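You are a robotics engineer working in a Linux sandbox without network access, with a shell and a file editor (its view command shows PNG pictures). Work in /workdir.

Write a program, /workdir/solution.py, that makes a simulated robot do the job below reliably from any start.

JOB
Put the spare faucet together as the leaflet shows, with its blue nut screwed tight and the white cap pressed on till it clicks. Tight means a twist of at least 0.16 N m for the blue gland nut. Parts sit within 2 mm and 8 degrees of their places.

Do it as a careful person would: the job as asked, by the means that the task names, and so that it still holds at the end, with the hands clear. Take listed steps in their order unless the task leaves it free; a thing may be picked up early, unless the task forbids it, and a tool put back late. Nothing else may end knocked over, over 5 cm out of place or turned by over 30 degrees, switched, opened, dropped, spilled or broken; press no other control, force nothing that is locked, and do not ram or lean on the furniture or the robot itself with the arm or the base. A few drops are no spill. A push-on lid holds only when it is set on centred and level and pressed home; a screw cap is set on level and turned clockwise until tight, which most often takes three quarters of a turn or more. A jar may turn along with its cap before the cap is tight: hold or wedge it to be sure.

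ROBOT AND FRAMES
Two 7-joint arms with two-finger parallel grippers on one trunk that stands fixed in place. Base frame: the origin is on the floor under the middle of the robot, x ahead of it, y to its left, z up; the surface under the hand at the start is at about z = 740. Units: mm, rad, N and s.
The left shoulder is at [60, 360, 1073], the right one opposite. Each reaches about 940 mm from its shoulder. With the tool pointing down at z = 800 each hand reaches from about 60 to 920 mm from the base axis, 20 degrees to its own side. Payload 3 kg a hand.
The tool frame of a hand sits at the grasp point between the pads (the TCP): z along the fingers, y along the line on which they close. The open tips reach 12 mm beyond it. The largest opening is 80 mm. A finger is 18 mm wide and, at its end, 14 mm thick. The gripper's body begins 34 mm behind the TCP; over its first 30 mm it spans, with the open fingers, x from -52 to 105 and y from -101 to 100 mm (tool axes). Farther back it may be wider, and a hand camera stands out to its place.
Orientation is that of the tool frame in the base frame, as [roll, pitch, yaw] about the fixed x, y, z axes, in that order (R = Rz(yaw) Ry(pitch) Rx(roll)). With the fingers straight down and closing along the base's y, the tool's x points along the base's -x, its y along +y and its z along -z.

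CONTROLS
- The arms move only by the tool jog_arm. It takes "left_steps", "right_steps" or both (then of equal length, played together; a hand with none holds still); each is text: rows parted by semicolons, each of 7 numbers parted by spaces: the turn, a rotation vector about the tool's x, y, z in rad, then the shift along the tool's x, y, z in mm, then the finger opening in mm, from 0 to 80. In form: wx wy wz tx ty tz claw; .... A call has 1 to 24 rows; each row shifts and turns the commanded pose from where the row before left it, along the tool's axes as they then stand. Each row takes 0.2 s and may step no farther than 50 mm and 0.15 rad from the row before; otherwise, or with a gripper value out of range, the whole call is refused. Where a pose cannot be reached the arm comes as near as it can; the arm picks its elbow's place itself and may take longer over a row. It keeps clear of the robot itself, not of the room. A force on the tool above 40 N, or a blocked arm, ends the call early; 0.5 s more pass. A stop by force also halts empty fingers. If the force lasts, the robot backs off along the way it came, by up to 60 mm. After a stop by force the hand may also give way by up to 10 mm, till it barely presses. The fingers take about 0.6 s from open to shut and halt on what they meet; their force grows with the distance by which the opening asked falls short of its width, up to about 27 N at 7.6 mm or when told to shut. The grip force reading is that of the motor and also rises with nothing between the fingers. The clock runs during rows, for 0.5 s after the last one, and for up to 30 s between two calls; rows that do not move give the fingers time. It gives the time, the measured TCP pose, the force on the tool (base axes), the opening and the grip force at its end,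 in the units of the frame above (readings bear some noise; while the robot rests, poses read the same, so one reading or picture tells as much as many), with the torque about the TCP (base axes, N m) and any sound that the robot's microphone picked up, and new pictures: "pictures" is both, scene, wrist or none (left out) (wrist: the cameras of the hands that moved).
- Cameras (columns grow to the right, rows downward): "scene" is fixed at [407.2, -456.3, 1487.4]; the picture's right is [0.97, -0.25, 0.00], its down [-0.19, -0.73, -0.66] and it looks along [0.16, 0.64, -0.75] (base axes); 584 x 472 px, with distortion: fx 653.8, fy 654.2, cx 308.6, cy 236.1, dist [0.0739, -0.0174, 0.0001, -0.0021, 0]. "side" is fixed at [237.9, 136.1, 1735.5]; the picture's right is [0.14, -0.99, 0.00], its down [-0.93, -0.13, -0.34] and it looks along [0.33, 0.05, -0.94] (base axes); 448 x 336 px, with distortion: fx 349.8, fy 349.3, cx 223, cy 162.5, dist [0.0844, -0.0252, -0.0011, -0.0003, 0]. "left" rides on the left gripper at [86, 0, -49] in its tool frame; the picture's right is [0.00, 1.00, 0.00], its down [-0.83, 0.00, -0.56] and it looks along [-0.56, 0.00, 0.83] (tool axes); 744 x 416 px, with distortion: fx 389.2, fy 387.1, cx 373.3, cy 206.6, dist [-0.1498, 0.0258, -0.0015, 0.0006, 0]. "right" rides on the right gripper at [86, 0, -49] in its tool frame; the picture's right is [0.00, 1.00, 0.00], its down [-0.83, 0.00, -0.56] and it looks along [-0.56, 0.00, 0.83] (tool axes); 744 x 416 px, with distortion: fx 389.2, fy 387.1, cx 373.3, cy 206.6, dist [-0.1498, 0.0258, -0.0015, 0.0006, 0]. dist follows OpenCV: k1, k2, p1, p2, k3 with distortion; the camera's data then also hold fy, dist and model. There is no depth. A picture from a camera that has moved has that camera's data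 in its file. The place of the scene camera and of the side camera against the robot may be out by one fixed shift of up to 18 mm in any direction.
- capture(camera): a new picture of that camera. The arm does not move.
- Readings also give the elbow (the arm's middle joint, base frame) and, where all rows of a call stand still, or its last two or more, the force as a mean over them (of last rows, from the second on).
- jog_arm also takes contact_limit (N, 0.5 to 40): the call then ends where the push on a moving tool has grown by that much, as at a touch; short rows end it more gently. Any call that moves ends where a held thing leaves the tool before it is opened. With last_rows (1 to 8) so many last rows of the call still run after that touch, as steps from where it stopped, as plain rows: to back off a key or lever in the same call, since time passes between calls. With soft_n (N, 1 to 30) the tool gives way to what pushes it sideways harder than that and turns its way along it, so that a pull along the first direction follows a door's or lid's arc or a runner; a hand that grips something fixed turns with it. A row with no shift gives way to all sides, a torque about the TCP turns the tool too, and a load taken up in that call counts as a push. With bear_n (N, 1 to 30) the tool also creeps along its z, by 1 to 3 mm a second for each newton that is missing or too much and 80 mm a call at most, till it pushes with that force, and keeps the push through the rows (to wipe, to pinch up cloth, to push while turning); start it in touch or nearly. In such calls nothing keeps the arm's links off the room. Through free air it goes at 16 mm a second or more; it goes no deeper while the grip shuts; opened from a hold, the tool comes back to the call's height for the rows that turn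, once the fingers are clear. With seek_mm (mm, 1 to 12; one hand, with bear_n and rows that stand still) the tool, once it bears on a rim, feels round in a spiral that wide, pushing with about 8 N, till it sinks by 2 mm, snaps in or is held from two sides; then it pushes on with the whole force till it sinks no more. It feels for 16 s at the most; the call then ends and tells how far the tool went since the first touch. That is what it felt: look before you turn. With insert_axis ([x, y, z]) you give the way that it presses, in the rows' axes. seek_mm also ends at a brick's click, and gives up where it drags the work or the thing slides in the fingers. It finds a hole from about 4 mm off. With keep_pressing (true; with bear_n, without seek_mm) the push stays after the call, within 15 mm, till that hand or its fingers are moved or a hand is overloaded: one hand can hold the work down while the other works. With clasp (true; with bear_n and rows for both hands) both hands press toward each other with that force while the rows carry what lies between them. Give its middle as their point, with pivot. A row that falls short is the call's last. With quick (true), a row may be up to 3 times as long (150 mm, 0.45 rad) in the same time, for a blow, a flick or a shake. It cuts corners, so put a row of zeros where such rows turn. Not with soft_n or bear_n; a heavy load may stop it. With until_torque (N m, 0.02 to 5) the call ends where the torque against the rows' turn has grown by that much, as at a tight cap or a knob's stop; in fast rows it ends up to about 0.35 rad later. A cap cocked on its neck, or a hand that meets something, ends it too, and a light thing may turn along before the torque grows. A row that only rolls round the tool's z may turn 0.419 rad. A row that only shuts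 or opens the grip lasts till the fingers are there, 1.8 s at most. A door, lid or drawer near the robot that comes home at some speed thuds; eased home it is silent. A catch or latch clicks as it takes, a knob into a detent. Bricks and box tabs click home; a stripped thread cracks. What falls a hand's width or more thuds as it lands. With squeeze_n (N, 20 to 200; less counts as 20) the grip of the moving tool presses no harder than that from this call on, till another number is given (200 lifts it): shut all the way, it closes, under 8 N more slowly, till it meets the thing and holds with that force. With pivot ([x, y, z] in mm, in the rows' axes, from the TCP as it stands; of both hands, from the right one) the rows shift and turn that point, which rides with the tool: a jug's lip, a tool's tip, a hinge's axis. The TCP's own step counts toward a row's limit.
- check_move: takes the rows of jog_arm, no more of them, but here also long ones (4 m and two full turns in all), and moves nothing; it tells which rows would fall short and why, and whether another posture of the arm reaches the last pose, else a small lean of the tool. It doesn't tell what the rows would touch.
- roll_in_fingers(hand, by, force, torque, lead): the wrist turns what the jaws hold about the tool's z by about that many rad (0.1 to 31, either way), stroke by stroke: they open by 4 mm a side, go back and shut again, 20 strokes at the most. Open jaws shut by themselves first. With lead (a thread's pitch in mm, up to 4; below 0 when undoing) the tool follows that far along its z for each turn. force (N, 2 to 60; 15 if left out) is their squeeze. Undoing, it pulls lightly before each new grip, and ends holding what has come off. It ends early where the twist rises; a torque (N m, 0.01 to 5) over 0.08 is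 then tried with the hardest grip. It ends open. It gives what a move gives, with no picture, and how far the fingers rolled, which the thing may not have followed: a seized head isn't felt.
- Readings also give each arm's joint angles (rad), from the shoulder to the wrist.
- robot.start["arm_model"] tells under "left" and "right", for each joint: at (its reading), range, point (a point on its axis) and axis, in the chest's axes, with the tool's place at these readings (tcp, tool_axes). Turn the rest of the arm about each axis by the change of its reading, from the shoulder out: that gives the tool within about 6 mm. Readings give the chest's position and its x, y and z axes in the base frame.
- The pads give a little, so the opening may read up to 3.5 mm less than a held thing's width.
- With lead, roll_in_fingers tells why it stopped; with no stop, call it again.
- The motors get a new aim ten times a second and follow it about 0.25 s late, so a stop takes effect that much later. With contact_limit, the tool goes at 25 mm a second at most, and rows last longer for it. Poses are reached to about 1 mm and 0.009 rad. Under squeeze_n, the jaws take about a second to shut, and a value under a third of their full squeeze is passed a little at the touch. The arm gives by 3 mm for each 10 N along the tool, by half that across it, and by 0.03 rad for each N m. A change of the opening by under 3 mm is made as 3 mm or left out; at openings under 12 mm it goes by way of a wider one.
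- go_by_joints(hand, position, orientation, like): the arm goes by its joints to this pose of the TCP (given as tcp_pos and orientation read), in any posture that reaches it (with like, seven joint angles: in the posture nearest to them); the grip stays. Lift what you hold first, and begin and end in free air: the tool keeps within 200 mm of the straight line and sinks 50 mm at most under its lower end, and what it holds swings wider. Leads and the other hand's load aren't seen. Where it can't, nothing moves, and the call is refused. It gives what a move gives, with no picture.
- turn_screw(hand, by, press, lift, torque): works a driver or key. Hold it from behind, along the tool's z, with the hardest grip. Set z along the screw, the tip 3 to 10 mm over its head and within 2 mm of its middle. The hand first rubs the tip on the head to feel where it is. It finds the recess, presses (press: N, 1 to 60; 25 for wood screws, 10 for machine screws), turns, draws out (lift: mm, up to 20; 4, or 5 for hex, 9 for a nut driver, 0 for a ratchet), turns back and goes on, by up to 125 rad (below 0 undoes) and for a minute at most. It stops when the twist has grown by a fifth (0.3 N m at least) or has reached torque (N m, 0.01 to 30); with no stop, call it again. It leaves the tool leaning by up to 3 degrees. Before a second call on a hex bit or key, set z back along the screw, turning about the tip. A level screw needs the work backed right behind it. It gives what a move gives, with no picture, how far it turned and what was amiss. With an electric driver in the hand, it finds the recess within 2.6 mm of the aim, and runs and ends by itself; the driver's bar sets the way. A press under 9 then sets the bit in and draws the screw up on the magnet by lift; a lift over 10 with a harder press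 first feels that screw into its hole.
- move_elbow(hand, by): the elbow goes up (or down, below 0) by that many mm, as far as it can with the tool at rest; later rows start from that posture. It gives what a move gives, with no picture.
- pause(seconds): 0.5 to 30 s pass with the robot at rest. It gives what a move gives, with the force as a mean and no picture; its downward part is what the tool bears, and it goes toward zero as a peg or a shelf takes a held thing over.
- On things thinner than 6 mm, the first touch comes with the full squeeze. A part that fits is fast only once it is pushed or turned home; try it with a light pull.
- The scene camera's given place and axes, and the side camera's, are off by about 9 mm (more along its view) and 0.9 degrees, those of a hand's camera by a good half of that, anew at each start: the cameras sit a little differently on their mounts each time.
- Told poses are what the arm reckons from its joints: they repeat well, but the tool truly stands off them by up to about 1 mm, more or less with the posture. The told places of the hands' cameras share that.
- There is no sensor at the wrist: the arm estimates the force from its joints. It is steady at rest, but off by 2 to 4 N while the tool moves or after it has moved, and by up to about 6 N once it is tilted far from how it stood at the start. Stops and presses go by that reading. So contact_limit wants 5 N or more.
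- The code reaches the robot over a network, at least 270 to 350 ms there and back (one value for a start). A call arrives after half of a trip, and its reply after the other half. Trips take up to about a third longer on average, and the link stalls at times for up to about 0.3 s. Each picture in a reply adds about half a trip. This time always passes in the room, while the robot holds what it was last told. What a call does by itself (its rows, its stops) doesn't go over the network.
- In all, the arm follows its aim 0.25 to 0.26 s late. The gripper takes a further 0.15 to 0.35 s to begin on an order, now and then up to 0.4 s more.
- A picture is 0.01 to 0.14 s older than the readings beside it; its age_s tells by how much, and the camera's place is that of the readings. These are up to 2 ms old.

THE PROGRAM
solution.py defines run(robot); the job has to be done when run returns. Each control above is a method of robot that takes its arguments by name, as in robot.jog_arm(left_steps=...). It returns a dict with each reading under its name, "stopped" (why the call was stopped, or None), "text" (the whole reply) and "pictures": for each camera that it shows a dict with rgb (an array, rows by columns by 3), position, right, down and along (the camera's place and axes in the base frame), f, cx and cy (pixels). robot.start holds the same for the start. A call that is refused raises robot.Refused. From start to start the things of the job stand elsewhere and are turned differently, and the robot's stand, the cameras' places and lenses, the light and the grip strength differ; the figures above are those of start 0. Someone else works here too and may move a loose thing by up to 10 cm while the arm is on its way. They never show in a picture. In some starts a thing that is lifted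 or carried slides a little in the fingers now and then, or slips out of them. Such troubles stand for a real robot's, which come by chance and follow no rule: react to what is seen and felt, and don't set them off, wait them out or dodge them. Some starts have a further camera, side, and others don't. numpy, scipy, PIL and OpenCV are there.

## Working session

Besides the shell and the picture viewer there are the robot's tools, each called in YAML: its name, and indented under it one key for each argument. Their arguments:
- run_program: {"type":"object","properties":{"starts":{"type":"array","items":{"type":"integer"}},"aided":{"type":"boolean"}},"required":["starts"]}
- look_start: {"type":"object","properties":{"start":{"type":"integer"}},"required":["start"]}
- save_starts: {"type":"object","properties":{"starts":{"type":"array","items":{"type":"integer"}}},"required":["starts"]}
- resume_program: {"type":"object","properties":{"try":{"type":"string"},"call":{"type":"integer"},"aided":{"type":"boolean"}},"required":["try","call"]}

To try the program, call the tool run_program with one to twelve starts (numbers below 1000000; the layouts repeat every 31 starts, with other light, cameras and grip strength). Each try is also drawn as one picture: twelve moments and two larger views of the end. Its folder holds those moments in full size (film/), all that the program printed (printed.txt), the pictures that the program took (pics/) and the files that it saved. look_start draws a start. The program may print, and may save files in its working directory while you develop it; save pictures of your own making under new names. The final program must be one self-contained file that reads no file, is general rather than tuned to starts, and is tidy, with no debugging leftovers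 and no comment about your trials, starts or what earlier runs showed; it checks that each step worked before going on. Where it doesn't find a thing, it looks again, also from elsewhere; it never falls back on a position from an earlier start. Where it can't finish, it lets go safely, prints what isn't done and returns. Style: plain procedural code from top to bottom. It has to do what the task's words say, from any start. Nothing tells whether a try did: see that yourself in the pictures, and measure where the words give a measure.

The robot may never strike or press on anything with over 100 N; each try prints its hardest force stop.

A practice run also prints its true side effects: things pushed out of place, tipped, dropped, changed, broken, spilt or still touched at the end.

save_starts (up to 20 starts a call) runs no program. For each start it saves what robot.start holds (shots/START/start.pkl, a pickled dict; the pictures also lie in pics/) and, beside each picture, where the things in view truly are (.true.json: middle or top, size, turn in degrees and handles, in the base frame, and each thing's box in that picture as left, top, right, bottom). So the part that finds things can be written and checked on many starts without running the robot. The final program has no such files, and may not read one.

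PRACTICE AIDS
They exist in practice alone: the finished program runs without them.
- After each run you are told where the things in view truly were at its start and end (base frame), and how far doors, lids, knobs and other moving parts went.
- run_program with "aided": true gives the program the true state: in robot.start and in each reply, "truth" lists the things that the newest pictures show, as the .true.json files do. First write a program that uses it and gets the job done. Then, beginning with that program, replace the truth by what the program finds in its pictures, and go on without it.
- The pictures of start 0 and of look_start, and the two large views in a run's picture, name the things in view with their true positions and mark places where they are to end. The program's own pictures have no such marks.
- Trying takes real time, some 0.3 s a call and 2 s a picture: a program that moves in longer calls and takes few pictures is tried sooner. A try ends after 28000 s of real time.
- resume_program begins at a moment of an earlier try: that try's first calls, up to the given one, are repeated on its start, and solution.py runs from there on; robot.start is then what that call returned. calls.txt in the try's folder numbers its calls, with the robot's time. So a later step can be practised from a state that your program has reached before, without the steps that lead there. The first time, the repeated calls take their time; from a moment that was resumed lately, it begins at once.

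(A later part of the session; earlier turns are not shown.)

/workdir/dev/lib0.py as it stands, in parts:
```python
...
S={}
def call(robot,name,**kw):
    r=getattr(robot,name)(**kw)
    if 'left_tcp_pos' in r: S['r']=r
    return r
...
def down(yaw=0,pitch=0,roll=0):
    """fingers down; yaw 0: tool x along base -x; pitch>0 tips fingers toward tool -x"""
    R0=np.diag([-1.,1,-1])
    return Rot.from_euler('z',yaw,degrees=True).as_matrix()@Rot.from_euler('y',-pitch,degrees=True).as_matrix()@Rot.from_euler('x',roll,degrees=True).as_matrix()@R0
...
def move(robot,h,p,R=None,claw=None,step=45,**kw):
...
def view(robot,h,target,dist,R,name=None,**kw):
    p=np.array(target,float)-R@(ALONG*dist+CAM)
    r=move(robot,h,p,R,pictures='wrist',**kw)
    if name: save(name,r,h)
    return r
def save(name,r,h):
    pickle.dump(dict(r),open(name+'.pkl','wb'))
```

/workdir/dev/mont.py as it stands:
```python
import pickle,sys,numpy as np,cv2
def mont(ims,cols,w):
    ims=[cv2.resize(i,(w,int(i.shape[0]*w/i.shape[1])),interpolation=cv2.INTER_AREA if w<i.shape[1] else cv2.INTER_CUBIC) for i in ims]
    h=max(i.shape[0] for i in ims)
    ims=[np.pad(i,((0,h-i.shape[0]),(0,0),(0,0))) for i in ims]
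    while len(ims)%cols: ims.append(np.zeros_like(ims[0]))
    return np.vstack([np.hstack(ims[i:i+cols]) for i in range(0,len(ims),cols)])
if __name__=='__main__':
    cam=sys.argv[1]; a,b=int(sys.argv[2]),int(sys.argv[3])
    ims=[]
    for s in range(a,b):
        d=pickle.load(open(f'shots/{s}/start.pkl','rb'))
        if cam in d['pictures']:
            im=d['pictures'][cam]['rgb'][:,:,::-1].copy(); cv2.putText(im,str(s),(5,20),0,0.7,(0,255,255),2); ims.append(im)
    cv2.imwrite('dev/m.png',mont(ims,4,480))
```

```bash
cd /workdir; head -c 3000 runs/005_start2/printed.txt; cat > dev/show.py <<'E'
import pickle,sys,cv2,numpy as np
sys.path.insert(0,'dev')
from mont import mont
run=sys.argv[1]; half=int(sys.argv[2]); ims=[]
for n in sys.argv[3:]:
    d=pickle.load(open(f'runs/{run}/{n}.pkl','rb'))
    p=list(d['pictures'].values())[0]; im=p['rgb'][:,:,::-1]
    if half: im=im[max(0,208-half):208+half,372-half:372+half]
    im=cv2.resize(im[::-1,::-1],None,fx=(620/im.shape[1] if half else 1.3),fy=(620/im.shape[1] if half else 1.3),interpolation=cv2.INTER_CUBIC)
    im=(255*(im/255.)**0.7).astype(np.uint8)
    cv2.putText(im,n,(5,20),0,0.7,(0,255,255),2); ims.append(im)
cv2.imwrite('dev/m.png',mont(ims,3 if half else 2,ims[0].shape[1]))
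E
python3 dev/show.py 005_start2 100 str_top str_obl seat_top seat_obl disc_top disc_obl cap_top cap_obl red_obl; cp dev/m.png dev/m1.png;  python3 dev/show.py 005_start2 130 sp_top sp_obl sp_obl2 nut_top nut_obl lever_top lever_obl red_top; cp dev/m.png dev/m2.png; python3 dev/show.py 005_start2 0 f0 f1 f2 leaf_4far
```

```text
right move [ 450 -400 1050] err [ 0.1 -0.1 -0.4] [ 0.0036 -0.001   0.0016] F [0.2, 1.5, 1.1] t 2.7
left move [ 844.5   33.9 1049. ] err [-0.9  -0.41  1.52] [0.002  0.0033 0.0027] F [-2.2, -1.8, -0.2] t 6.1
left move [ 600  300 1000] err [ 1.6  1.  -3.1] [-0.0006 -0.007  -0.0036] F [-0.7, 0.5, -0.7] t 8.9
left move [686.3 419.  797.3] err [-0.92 -0.5   0.62] [-0.0046  0.0046  0.0037] F [2.1, -2.5, 1.5] t 11.0
left move [642.  419.  809.4] err [ 0.07  0.5  -0.2 ] [ 0.0035  0.0015 -0.003 ] F [-1.6, -3.3, -1.4] t 13.3
left move [642.1 419.5 900. ] err [-1.3  0.1 -0.8] [ 0.0016 -0.004  -0.0056] F [-2.0, -1.3, 0.3] t 15.0
left move [616.3 287.  796.3] err [ 1.28 -0.6   0.12] [-0.0003 -0.0004  0.0068] F [0.7, -2.5, 1.2] t 17.0
left move [572.  287.  808.4] err [0.67 0.8  0.4 ] [ 0.0016 -0.0005 -0.0013] F [-1.4, -2.4, 0.8] t 19.2
left move [572.7 287.8 900. ] err [-0.8 -0.6  0. ] [-0.0016  0.     -0.0036] F [-0.6, -1.2, -0.6] t 20.9
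left move [748.3 444.  796.3] err [-10.62  -7.6    5.32] [-0.0013 -0.0334  0.0025] F [0.3, -3.2, -0.3] t 23.4
left move [704.  444.  808.4] err [-0.03 -0.5   0.6 ] [-0.0006 -0.0035  0.0035] F [-2.0, -2.3, -0.8] t 25.8
left move [704.  443.5 900. ] err [ 0.2  0.5 -0.3] [0.0004 0.005  0.0006] F [-0.6, -1.4, 0.4] t 27.4
left move [759.3 361.  797.3] err [-6.92 10.2  13.22] [ 0.004  -0.0804 -0.0008] F [1.4, -2.4, -1.9] t 29.6
left move [715.  361.  809.4] err [-0.33  0.5   0.4 ] [-0.0016  0.0055  0.0001] F [-2.6, -1.3, -2.8] t 32.0
left move [714.7 361.5 900. ] err [-0.3  0.5  0.1] [ 0.0016 -0.007  -0.0036] F [0.8, -1.9, -1.0] t 33.6
left move [600 300 950] err [-0.2  0.4  0.1] [-0.0016 -0.002   0.0016] F [-1.1, -1.9, 0.7] t 35.4
left move [774.7 110.  909.6] err [-15.71  15.     2.78] [-0.0034 -0.0231 -0.0024] F [1.2, 0.5, -2.0] t 38.2
left move [747.4 113.1 913.3] err [-0.42 -0.08  0.63] [ 0.0081 -0.0018  0.0021] F [-1.4, -2.4, 0.8] t 40.8
left move [750.  150.4 912.7] err [ 0.6   0.43 -0.02] [-0.0019 -0.0034  0.0014] F [-1.6, -2.6, 0.8] t 43.3
left move [600 300 950] err [ 0.  -0.1 -0.6] [-0.0016  0.002   0.0016] F [-0.7, -1.8, 0.0] t 46.7
left move [683.3 163.  837.3] err [-0.18  0.6   0.92] [-0.0055  0.0056  0.0021] F [-0.3, -1.2, 4.2] t 48.5
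left move [635.5 163.  843. ] err [-0.24 -1.1  -0.48] [ 0.0035 -0.0015 -0.001 ] F [-2.1, -0.3, -0.9] t 50.7
left move [620.8 182.2 837.4] err [-0.34 -0.16 -0.41] [ 0.0057 -0.0049 -0.0049] F [-2.2, -2.0, 0.1] t 53.1
left move [ 500  400 1000] err [ 0.6  1.4 -0.8] [-0.0066  0.     -0.0004] F [-3.3, -1.2, -1.4] t 55.8
right move [481. -85. 950.] err [ 0.3 -1.7  0.8] [-0.0006 -0.      0.0006] F [-0.9, 2.0, 1.3] t 59.0
right move [574.3 -85.  799.3] err [-0.32  0.6  -0.38] [ 0.003  -0.0014  0.0016] F [0.6, -0.4, 0.3] t 60.8
right move [530.  -85.  811.4] err [ 0.57  1.1  -0.4 ] [-0.0045  0.0005  0.0008] F [-0.7, -0.4, 1.8] t 63.9
right move [530.6 -83.9 950. ] err [-0.4 -0.9  0.2] [ 0.0036 -0.002  -0.0016] F [-1.1, 0.3, 0.2] t 65.8
right move [652.  21. 950.] err [ 0.5 -0.6  0.2] [-0.0006  0
```

View /workdir/dev/m1.png

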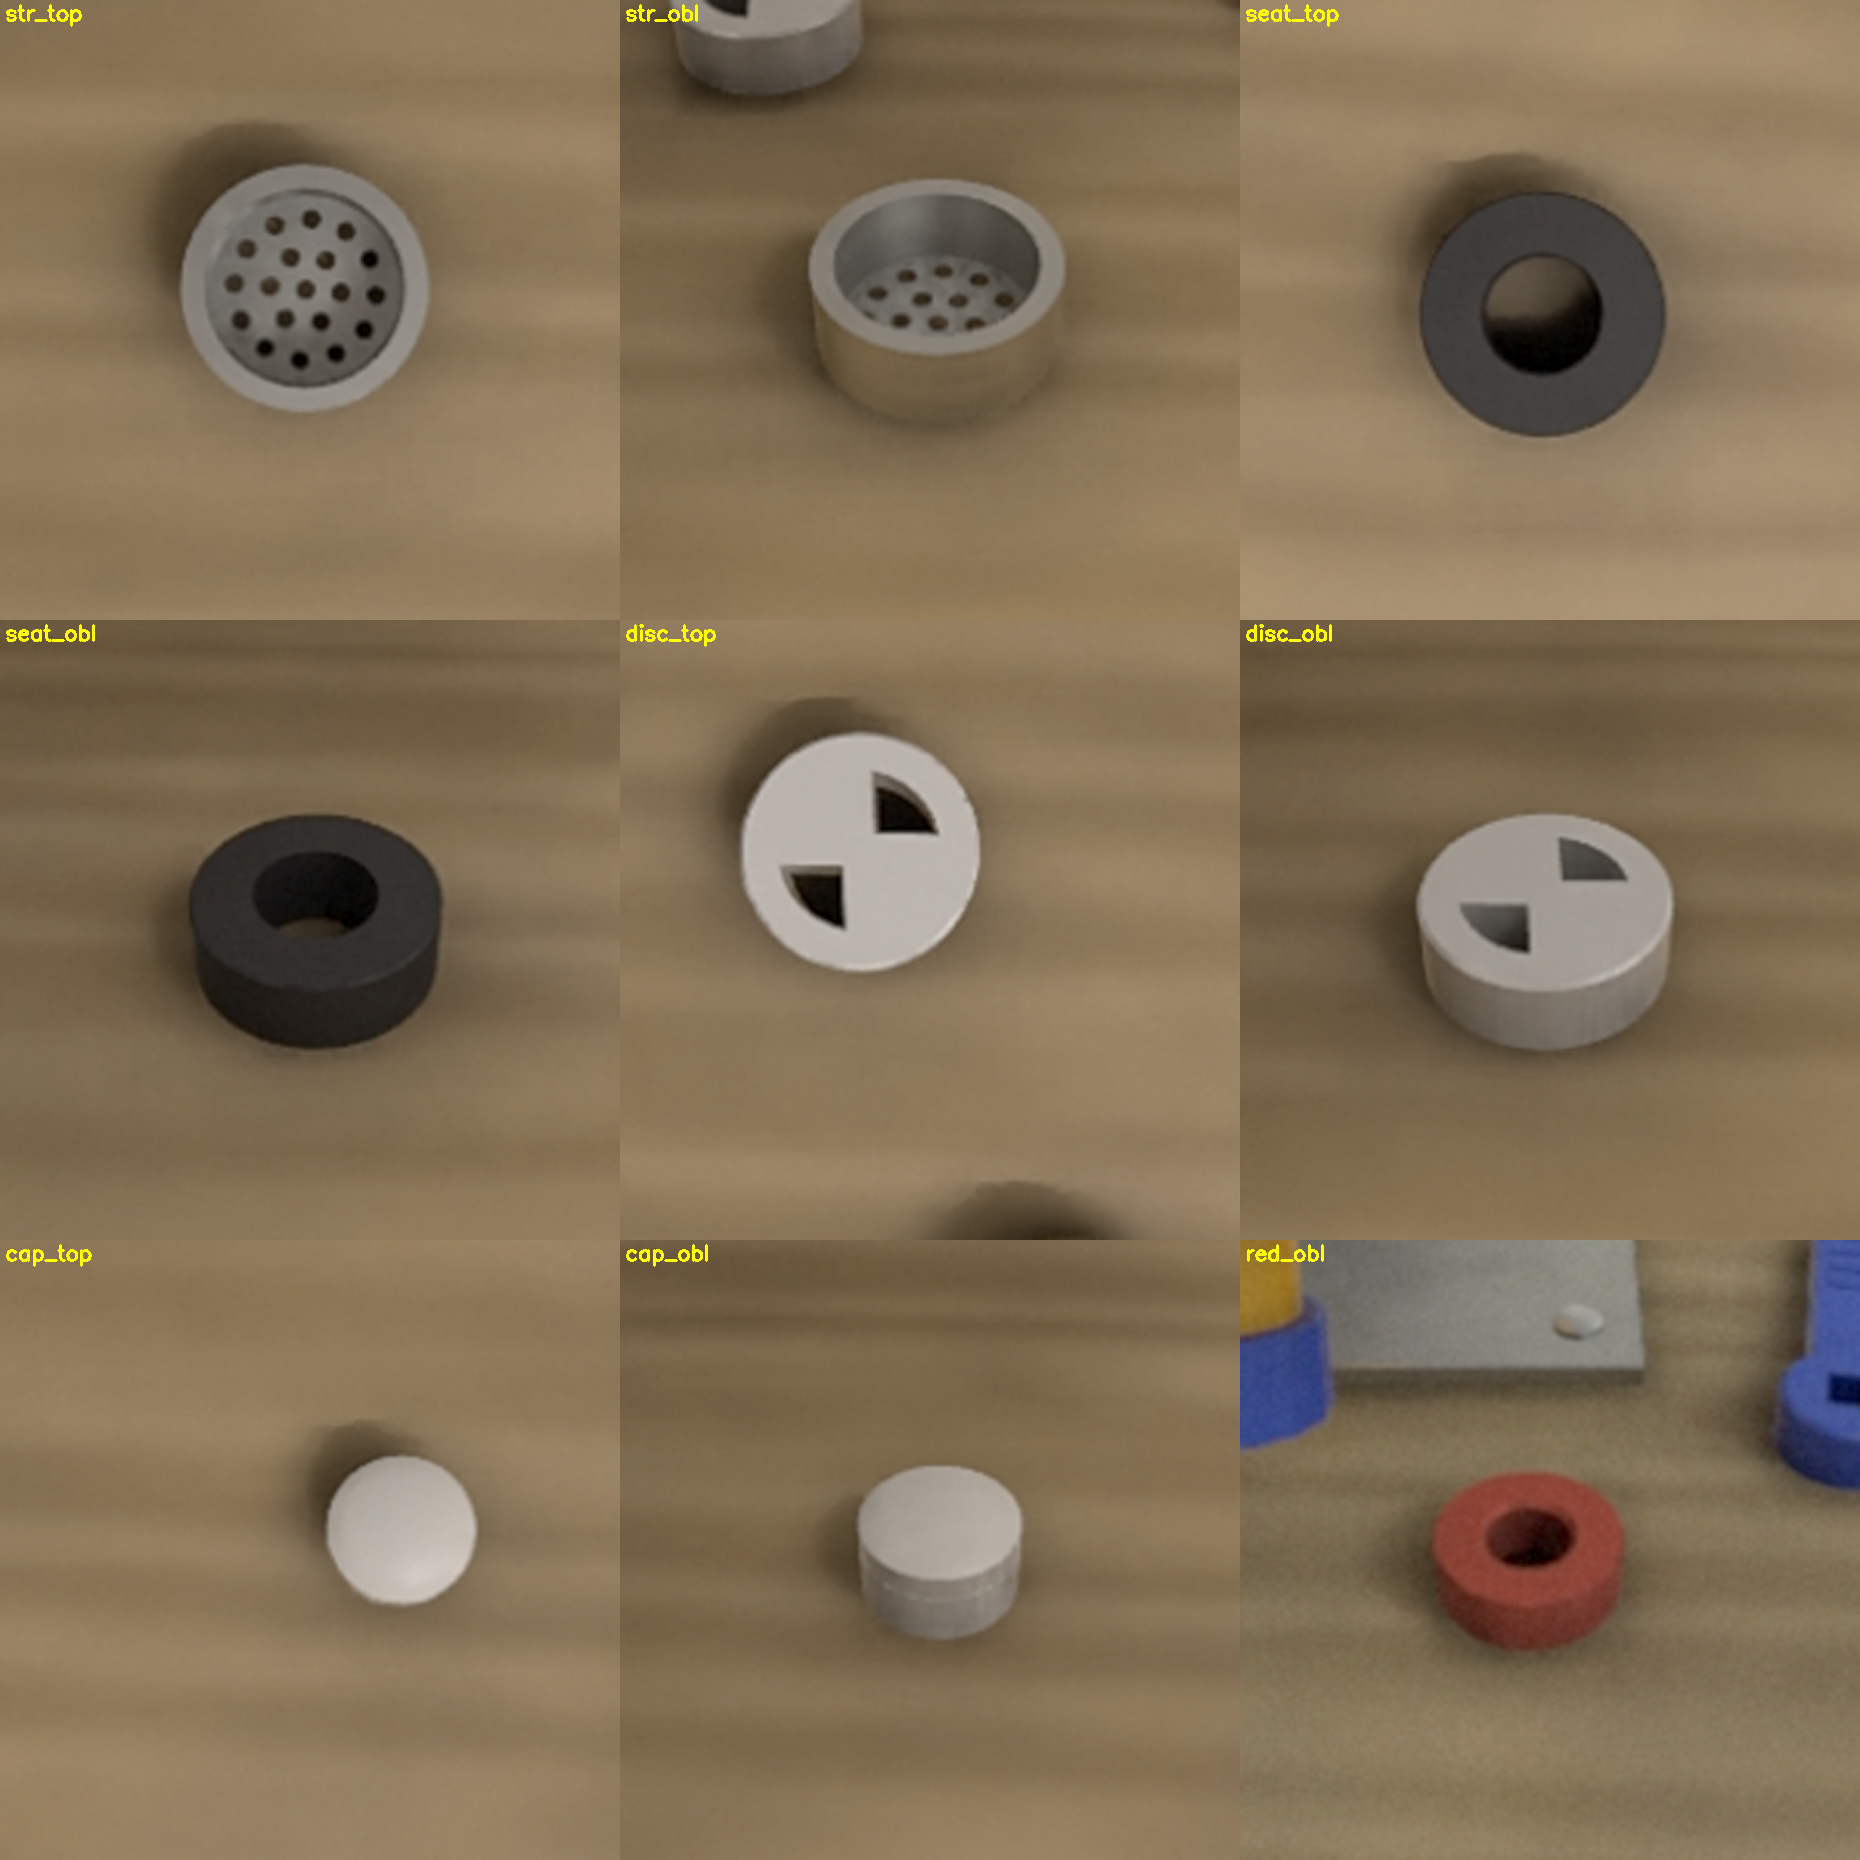

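View /workdir/dev/m2.png

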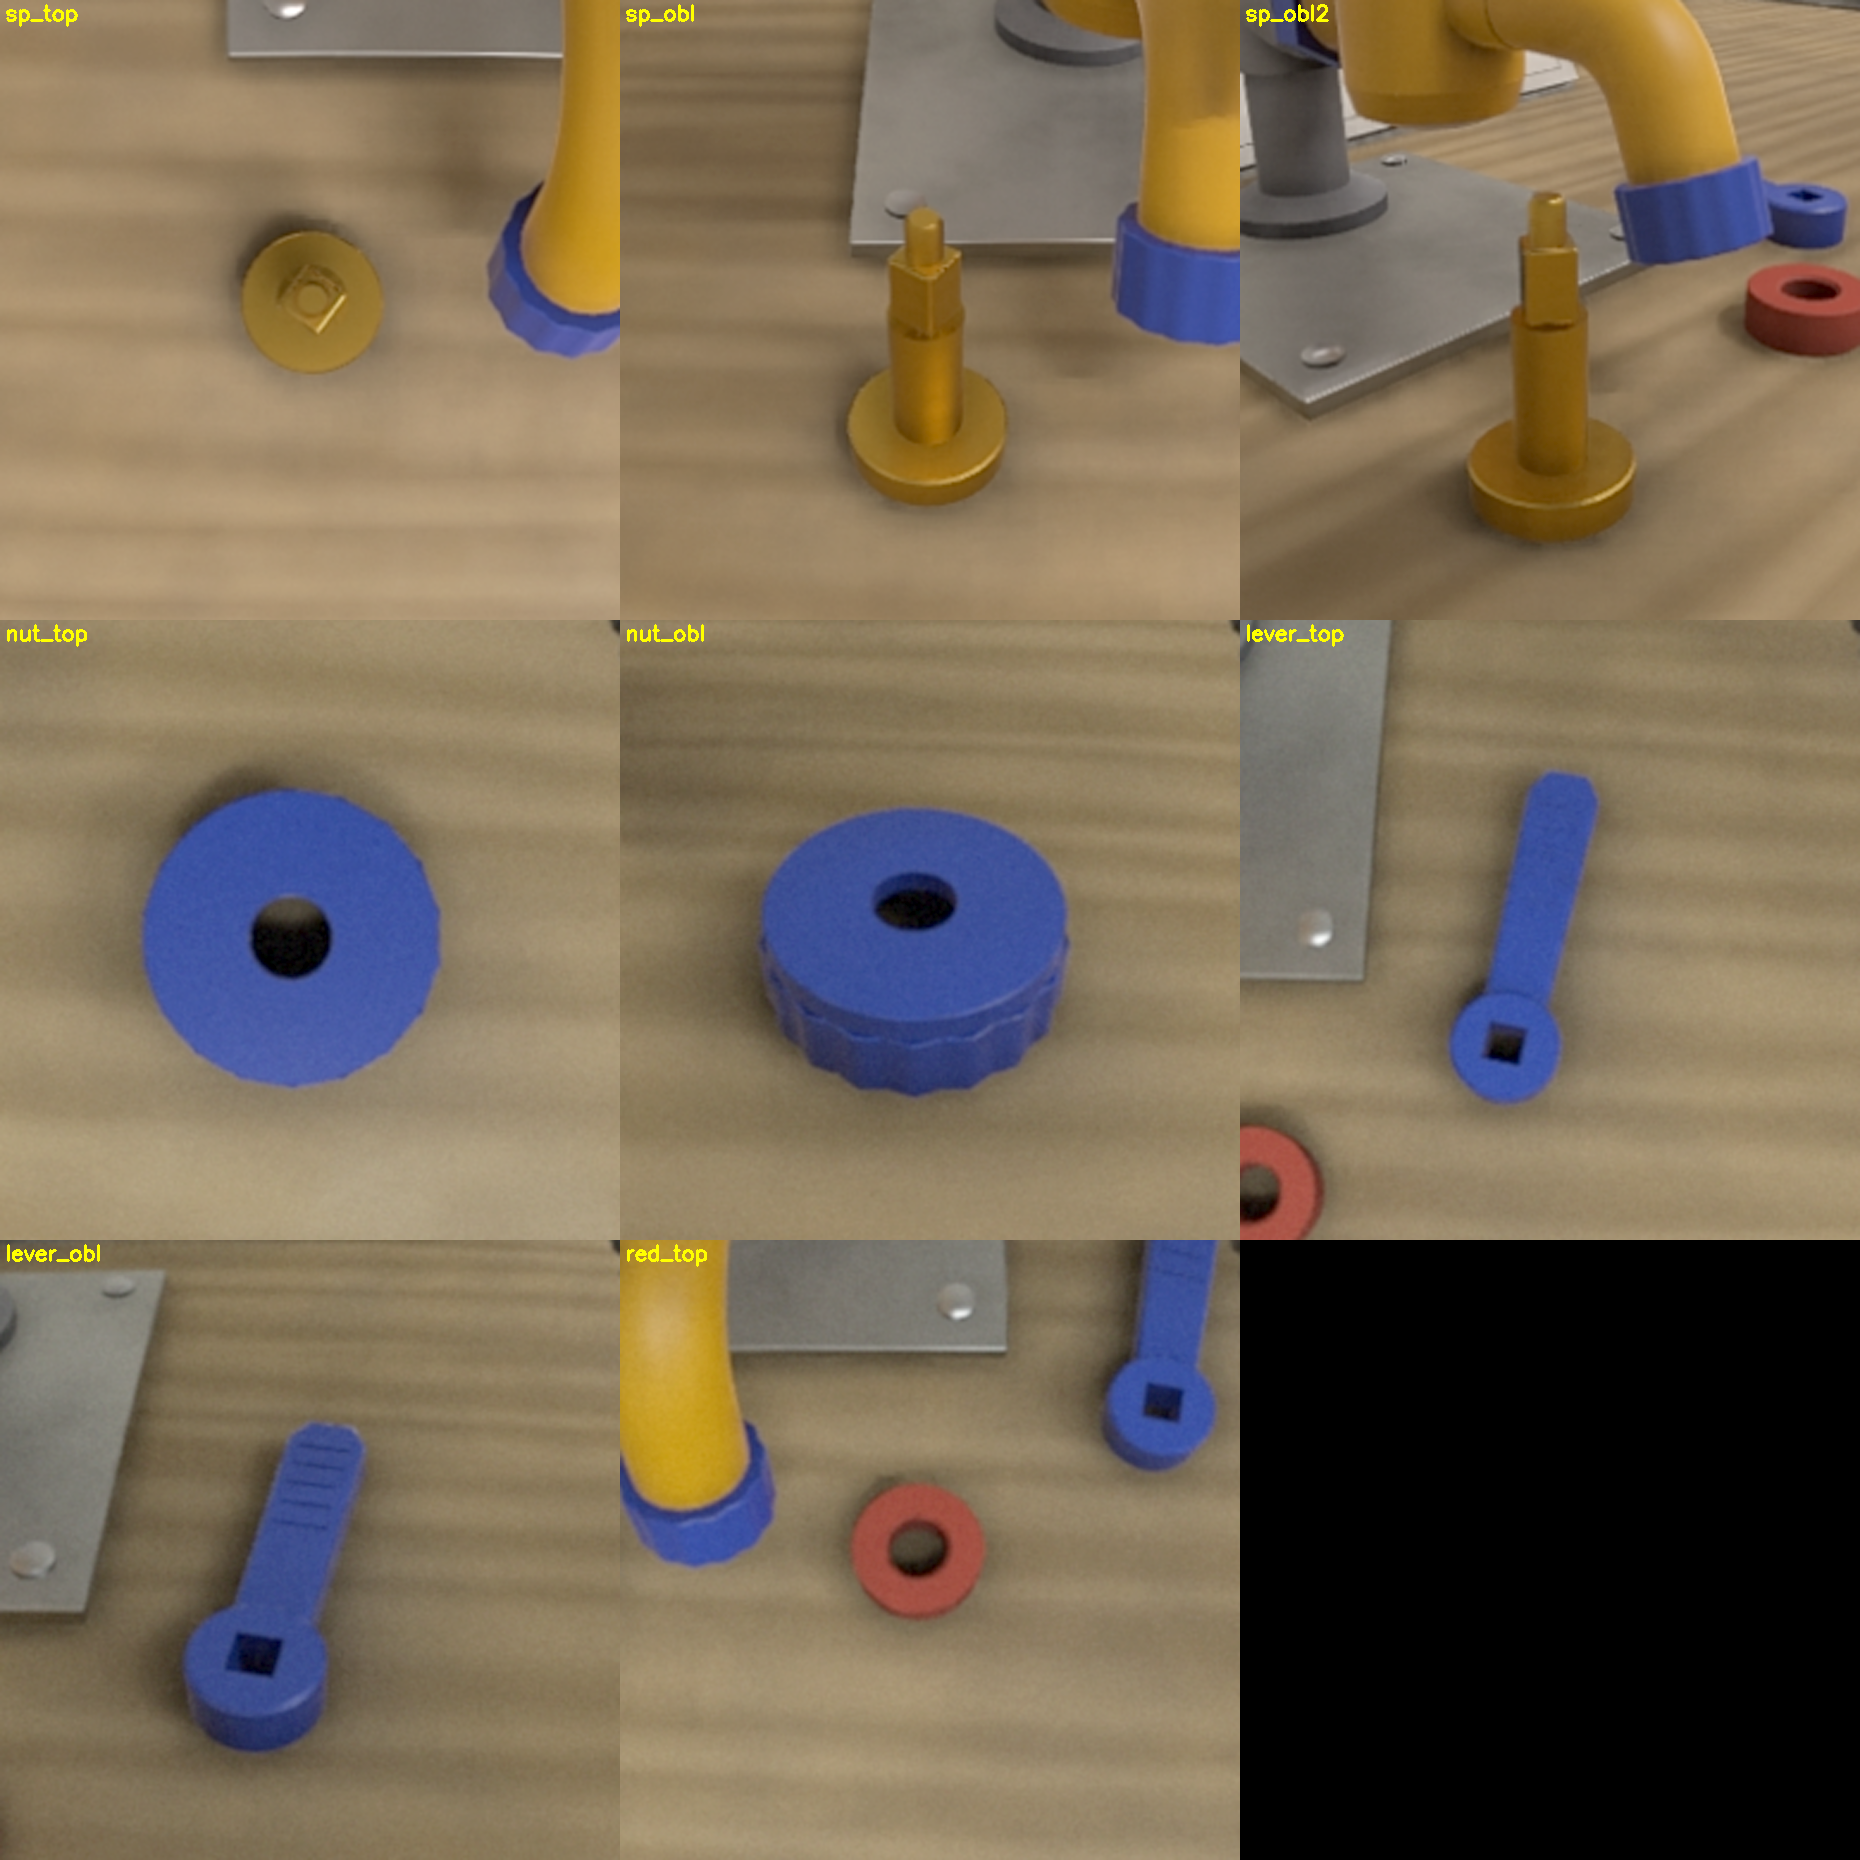

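View /workdir/dev/m.png

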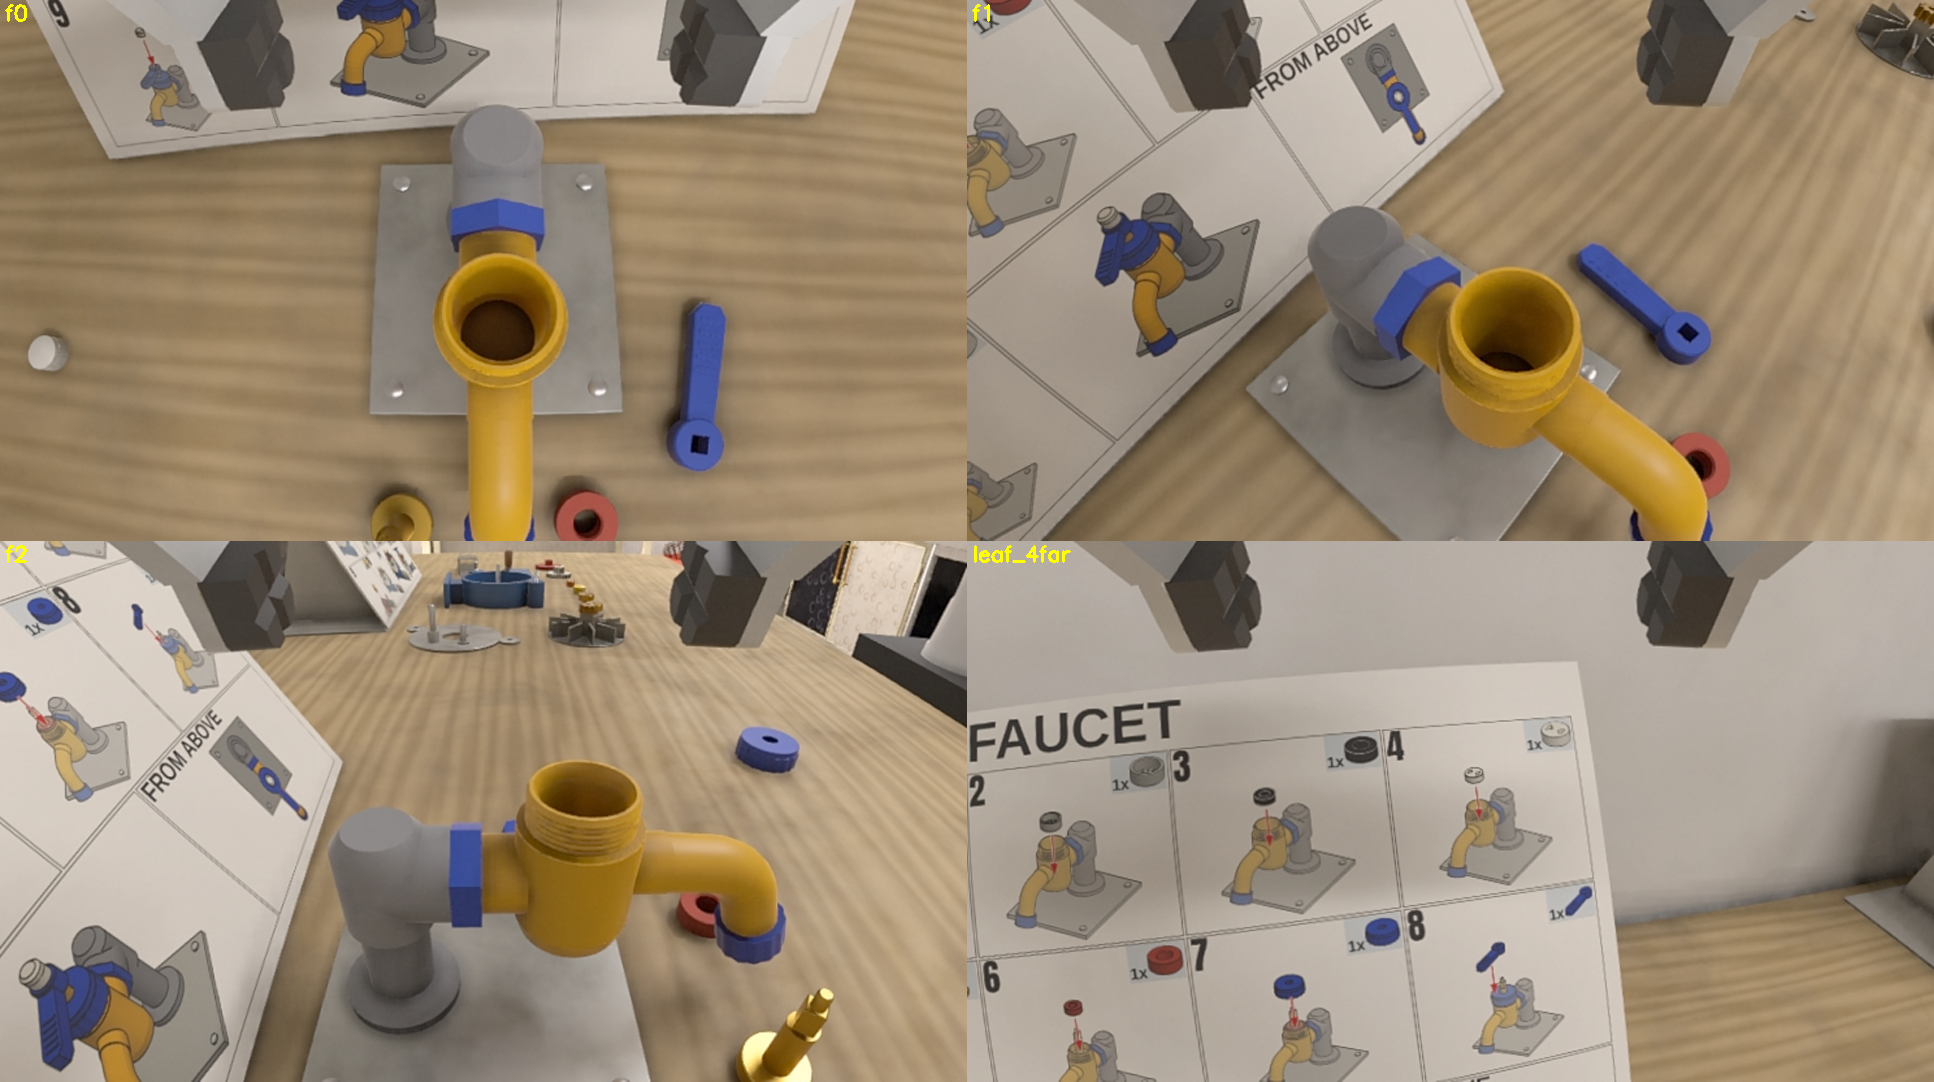

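```bash
cd /workdir; python3 - <<'E'
import pickle,cv2,numpy as np
ims=[]
for n,(u,v) in [('f0',(358,178)),('f1',(322,168)),('f2',(294,215))]:
    d=pickle.load(open(f'runs/005_start2/{n}.pkl','rb'))
    im=d['pictures']['left']['rgb'][v-70:v+70,u-70:u+70,::-1][::-1,::-1]
    ims.append(cv2.resize(im,None,fx=4.4,fy=4.4,interpolation=cv2.INTER_CUBIC))
cv2.imwrite('dev/m1.png',np.hstack(ims))
E
cat dev/lib0.py > solution.py; cat >> solution.py <<'E'
import time
def run(robot):
    S['r']=robot.start
    move(robot,'right',[500,-150,950],down())
    # look at right hand from its left side with the left camera
    view(robot,'left',[500,-150,1000],330,down(-90,50),'h0')
    move(robot,'right',[500,-150,950],down(90),claw=28)
    r=call(robot,'capture',camera='left'); save('h1',r,'left'); print(r['text'][:300], [k for k in r])
    move(robot,'right',[500,-150,950],down(0),claw=0)
    move(robot,'right',[500,-150,950],down(-90),claw=0)
    r=call(robot,'capture',camera='left'); save('h2',r,'left')
    move(robot,'right',[450,-400,1050],down())
    move(robot,'left',[740,120,900],down())
    def show(tag):
        r=S['r']; print(tag,r['clock'],r['left_tcp_pos'],r['left_orientation'],r['left_contact_force'],r['left_wrist_torque'],r['left_joint angles'])
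    show('arr')
    for i in range(2):
        call(robot,'pause',seconds=1); show('pause')
    for i in range(2):
        call(robot,'jog_arm',left_steps='0 0 0 0 0 0 80'); show('zero')
    for d in [(0.3,0,0)]*4+[(-0.3,0,0)]*4+[(0,0.3,0)]*4+[(0,-1,0)]*3+[(0,0,5)]*3+[(0,0,-5)]*3:
        call(robot,'jog_arm',left_steps='0 0 0 %f %f %f 80'%d); show(str(d))
    r=call(robot,'check_move',left_steps='0 0 0 -100 0 0 80'); print(dict(r))
    r=call(robot,'check_move',left_steps='0 0 0 -10 0 0 80'); print(dict(r))
E
```

```text
(no output)
```

run_program:
  starts: [2]

```text
start 2: the program ran to its end; ended at 51 s after 36 calls; force stops 0; side effects: none; picture: runs/006_start2/film.png
truly, at the start (base frame, mm): steel strainer cup middle [643.0, 419.0, 746.0], turned 145.0 degrees; black seat ring middle [573.0, 287.0, 745.0], turned -80.0 degrees; white valve disc middle [705.0, 444.0, 745.0], turned -44.0 degrees; brass spindle middle [640.0, 163.0, 766.0], turned 53.0 degrees; red packing ring middle [641.0, 80.0, 745.0], turned -175.0 degrees; blue faucet lever middle [702.0, 21.0, 746.0], turned -12.0 degrees; blue gland nut middle [531.0, -85.0, 748.0], turned -169.0 degrees; white lever cap middle [716.0, 361.0, 746.0], turned 145.0 degrees; faucet leaflet middle [940.0, 142.0, 873.0], turned -86.0 degrees
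truly, at the end (base frame, mm): steel strainer cup middle [643.0, 419.0, 746.0], turned 145.0 degrees; black seat ring middle [573.0, 287.0, 745.0], turned -80.0 degrees; white valve disc middle [705.0, 444.0, 745.0], turned -44.0 degrees; brass spindle middle [640.0, 163.0, 766.0], turned 53.0 degrees; red packing ring middle [641.0, 80.0, 745.0], turned -175.0 degrees; blue faucet lever middle [702.0, 21.0, 746.0], turned -12.0 degrees; blue gland nut middle [531.0, -85.0, 748.0], turned -169.0 degrees; white lever cap middle [716.0, 361.0, 746.0], turned 145.0 degrees; faucet leaflet middle [940.0, 142.0, 873.0], turned -86.0 degrees; fan wheel middle [620.0, -410.0, 761.0], turned -90.0 degrees
3, 0) 38.2 [739.9, 119.5, 900.6] [3.14, 0.005, 3.138] [-1.0, -1.7, -0.2] [0.3, -0.09, 0.01] [0.696, 0.775, -0.468, 1.449, 0.379, 1.002, 0.138]
(0, 0.3, 0) 39.2 [740.6, 120.2, 900.3] [3.14, 0.005, 3.138] [-1.1, -0.4, -0.6] [0.12, -0.16, 0.07] [0.695, 0.777, -0.468, 1.447, 0.379, 1.004, 0.138]
(0, 0.3, 0) 40.2 [740.6, 120.2, 900.4] [3.14, 0.005, 3.138] [-1.0, -0.4, -0.7] [0.12, -0.16, 0.07] [0.695, 0.777, -0.468, 1.447, 0.379, 1.004, 0.138]
(0, 0.3, 0) 41.3 [740.0, 121.0, 900.8] [3.14, 0.007, 3.138] [-0.2, 0.6, -0.7] [0.04, -0.08, -0.01] [0.695, 0.773, -0.468, 1.452, 0.379, 1.002, 0.136]
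(0, -1, 0) 42.4 [740.6, 120.3, 900.6] [3.14, 0.005, 3.138] [-0.8, 0.1, -2.7] [0.03, -0.11, 0.04] [0.695, 0.777, -0.468, 1.447, 0.379, 1.004, 0.138]
(0, -1, 0) 43.4 [740.6, 118.8, 900.6] [3.14, 0.005, 3.138] [-2.5, 0.2, -1.4] [-0.03, -0.23, 0.12] [0.696, 0.778, -0.466, 1.443, 0.377, 1.005, 0.14]
(0, -1, 0) 44.5 [739.7, 118.2, 900.6] [3.14, 0.005, 3.138] [-1.4, -1.2, 0.4] [0.15, 0.03, 0.09] [0.698, 0.777, -0.466, 1.447, 0.377, 1.004, 0.141]
(0, 0, 5) 45.5 [740.1, 118.2, 895.5] [3.14, 0.005, 3.138] [-0.4, -0.9, -0.1] [0.1, -0.02, 0.22] [0.695, 0.784, -0.463, 1.447, 0.38, 0.997, 0.14]
(0, 0, 5) 46.5 [739.7, 118.0, 890.9] [3.14, 0.005, 3.14] [-0.7, -2.6, 2.0] [0.32, -0.08, 0.15] [0.693, 0.791, -0.459, 1.449, 0.382, 0.988, 0.14]
(0, 0, 5) 47.6 [740.4, 117.9, 885.9] [3.14, 0.007, 3.14] [-0.9, -1.7, -1.9] [0.19, -0.13, 0.12] [0.691, 0.798, -0.456, 1.449, 0.384, 0.981, 0.138]
(0, 0, -5) 48.6 [739.8, 117.9, 890.6] [3.14, 0.005, 3.138] [-1.9, -2.0, -1.5] [0.42, -0.25, 0.03] [0.693, 0.791, -0.457, 1.449, 0.38, 0.988, 0.14]
(0, 0, -5) 49.6 [740.0, 118.0, 895.6] [3.14, 0.005, 3.138] [-0.5, -2.8, -2.1] [0.37, -0.05, 0.05] [0.693, 0.782, -0.459, 1.447, 0.377, 0.995, 0.141]
(0, 0, -5) 50.6 [740.1, 117.8, 900.9] [3.14, 0.007, 3.138] [-0.1, -1.9, 0.4] [0.25, 0.0, 0.0] [0.695, 0.775, -0.461, 1.447, 0.374, 1.004, 0.143]
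{'stopped': None, 'text': 'left hand would fall short: row 1 (row 1: the arm is stretched; short by 11.0 mm and 0.0 rad; no clear posture reaches the last pose from here; it does with the tool turned by [0.0, -0.524, 0.0] rad about the base axes)', 'left hand would fall short': 'row 1 (row 1: the arm is stretched; short by 11.0 mm and 0.0 rad; no clear posture reaches the last pose from here; it does with the tool turned by [0.0, -0.524, 0.0] rad about the base axes)', 'pictures': {}}
{'stopped': None, 'text': 'every row is in reach', 'every row is in reach': '', 'pictures': {}}
```

View /workdir/dev/m1.png

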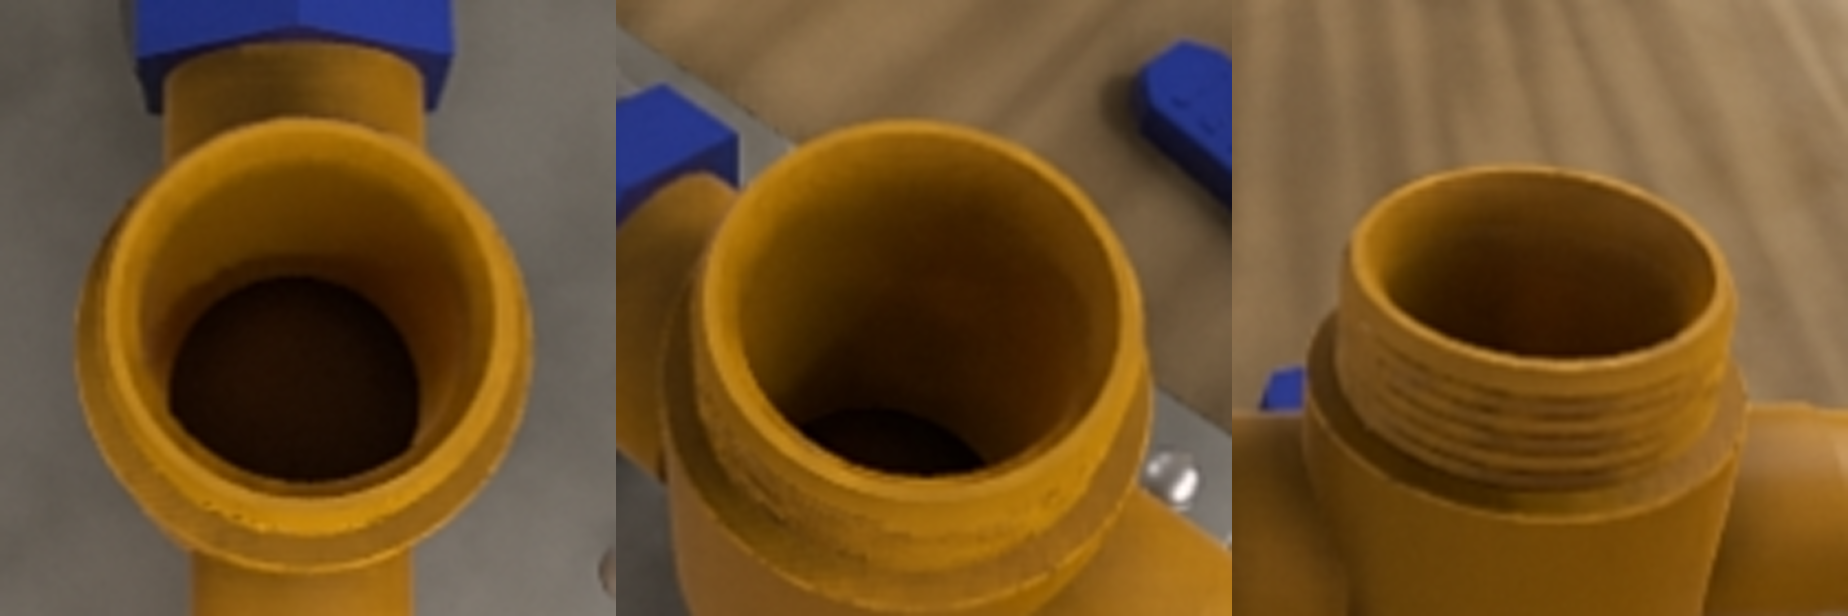

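```bash
cd /workdir; head -c 3800 runs/006_start2/printed.txt; python3 dev/show.py 006_start2 0 h0 h1 h2
```

```text
right move [ 500 -150  950] err [ 0.5 -0.4 -0.3] [ 0.0016 -0.002  -0.0006] F [-1.0, 0.9, 0.8] t 1.7
left move [ 500.    85.5 1067.5] err [-0.1  -0.91  0.08] [ 0.0017  0.001  -0.001 ] F [-0.9, -2.5, -0.3] t 5.1
right move [ 500 -150  950] err [-0.1 -0.1 -0.3] [0.002  0.0016 0.0028] F [-1.3, 0.7, 0.6] t 8.7
taken ['stopped', 'text', 'taken', 'pictures']
right move [ 500 -150  950] err [ 0.4 -0.3 -0.2] [-0.0036 -0.005  -0.0036] F [-0.9, 1.3, 0.1] t 12.4
right move [ 500 -150  950] err [ 0.  -0.4 -0.1] [0.004  0.0036 0.0002] F [-0.5, 0.8, 1.6] t 15.7
right move [ 450 -400 1050] err [0.7 0.2 0.6] [0.0016 0.     0.0106] F [1.0, 1.5, 0.3] t 19.5
left move [740 120 900] err [ 0.3 -0.4  0.4] [ 0.0036 -0.003  -0.0006] F [-0.2, -3.0, -1.4] t 22.9
arr 22.9 [740.3, 119.6, 900.4] [3.138, 0.003, 3.141] [-0.2, -3.0, -1.4] [0.26, 0.09, 0.16] [0.695, 0.78, -0.468, 1.442, 0.379, 1.009, 0.143]
pause 24.8 [740.3, 119.8, 900.4] [3.14, 0.005, 3.138] [-0.8, -2.8, -0.1] [0.29, 0.01, 0.12] [0.696, 0.777, -0.468, 1.447, 0.379, 1.004, 0.138]
pause 26.6 [740.3, 119.8, 900.3] [3.14, 0.005, 3.138] [-0.8, -2.9, 0.1] [0.3, 0.0, 0.12] [0.696, 0.777, -0.468, 1.447, 0.379, 1.004, 0.138]
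zero 27.7 [740.3, 119.8, 900.3] [3.14, 0.005, 3.138] [-0.7, -2.9, 0.0] [0.3, 0.01, 0.11] [0.696, 0.777, -0.468, 1.447, 0.379, 1.004, 0.138]
zero 28.7 [740.2, 119.8, 900.3] [3.14, 0.005, 3.138] [-0.7, -2.9, 0.0] [0.3, 0.02, 0.12] [0.696, 0.777, -0.468, 1.447, 0.379, 1.004, 0.138]
(0.3, 0, 0) 29.7 [740.2, 119.8, 900.3] [3.14, 0.005, 3.138] [-0.7, -2.9, 0.1] [0.3, 0.02, 0.12] [0.696, 0.777, -0.468, 1.447, 0.379, 1.004, 0.138]
(0.3, 0, 0) 30.7 [740.3, 119.8, 900.3] [3.14, 0.005, 3.138] [-0.6, -2.8, 0.0] [0.29, 0.03, 0.12] [0.696, 0.777, -0.468, 1.447, 0.379, 1.004, 0.138]
(0.3, 0, 0) 31.8 [739.7, 119.0, 900.3] [3.14, 0.005, 3.138] [0.4, -2.9, 0.2] [0.35, 0.12, 0.07] [0.698, 0.775, -0.468, 1.45, 0.379, 1.002, 0.14]
(0.3, 0, 0) 32.8 [738.9, 119.9, 900.4] [3.14, 0.005, 3.138] [0.8, -1.4, 0.9] [0.24, 0.01, 0.03] [0.698, 0.773, -0.468, 1.456, 0.379, 1.0, 0.138]
(-0.3, 0, 0) 33.9 [739.0, 119.9, 900.3] [3.14, 0.005, 3.138] [0.8, -1.5, 0.9] [0.24, 0.0, 0.03] [0.698, 0.773, -0.468, 1.454, 0.379, 1.0, 0.138]
(-0.3, 0, 0) 35.1 [739.0, 119.9, 900.3] [3.14, 0.005, 3.138] [0.8, -1.4, 1.0] [0.23, 0.01, 0.02] [0.698, 0.773, -0.468, 1.454, 0.379, 1.0, 0.138]
(-0.3, 0, 0) 36.1 [740.0, 119.5, 900.7] [3.14, 0.005, 3.138] [-1.0, -1.8, -0.2] [0.31, -0.09, 0.01] [0.696, 0.775, -0.468, 1.449, 0.379, 1.002, 0.138]
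(-0.3, 0, 0) 37.2 [739.9, 119.5, 900.6] [3.14, 0.005, 3.138] [-1.1, -1.7, -0.1] [0.3, -0.09, 0.01] [0.696, 0.775, -0.468, 1.449, 0.379, 1.002, 0.138]
(0, 0.3, 0) 38.2 [739.9, 119.5, 900.6] [3.14, 0.005, 3.138] [-1.0, -1.7, -0.2] [0.3, -0.09, 0.01] [0.696, 0.775, -0.468, 1.449, 0.379, 1.002, 0.138]
(0, 0.3, 0) 39.2 [740.6, 120.2, 900.3] [3.14, 0.005, 3.138] [-1.1, -0.4, -0.6] [0.12, -0.16, 0.07] [0.695, 0.777, -0.468, 1.447, 0.379, 1.004, 0.138]
(0, 0.3, 0) 40.2 [740.6, 120.2, 900.4] [3.14, 0.005, 3.138] [-1.0, -0.4, -0.7] [0.12, -0.16, 0.07] [0.695, 0.777, -0.468, 1.447, 0.379, 1.004, 0.138]
(0, 0.3, 0) 41.3 [740.0, 121.0, 900.8] [3.14, 0.007, 3.138] [-0.2, 0.6, -0.7] [0.04, -0.08, -0.01] [0.695, 0.773, -0.468, 1.452, 0.379, 1.002, 0.136]
(0, -1, 0) 42.4 [740.6, 120.3, 900.6] [3.14, 0.005, 3.138] [-0.8, 0.1, -2.7] [0.03, -0.11, 0.04] [0.695, 0.777, -0.468, 1.447, 0.379, 1.004, 0.138]
(0, -1, 0) 43.4 [740.6, 118.8, 900.6] [3.14, 0.005, 3.138] [-2.5, 0.2, -1.4] [-0.03, -0.23, 0.12] [0.696, 0.778, -0.466, 1.443, 0.377, 1.005, 0.14]
(0, -1, 0) 44.5 [739.7, 118.2, 900.6] [3.14, 0.005, 3.138] [-1.4, -1.2, 0.4] [0.15, 0.03, 0.09] [0.698, 0.777, -0.466, 1.447, 0.377, 1.004, 0.141]
(0, 0, 5) 45.5 [740.1, 118.2, 895.5] [3.14, 0.005, 3.138] [-0.4, -0.9, -0.1] [0.1, -0.02, 0.22] [0.695, 0.784, -0.463, 1.447, 0.38,
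```

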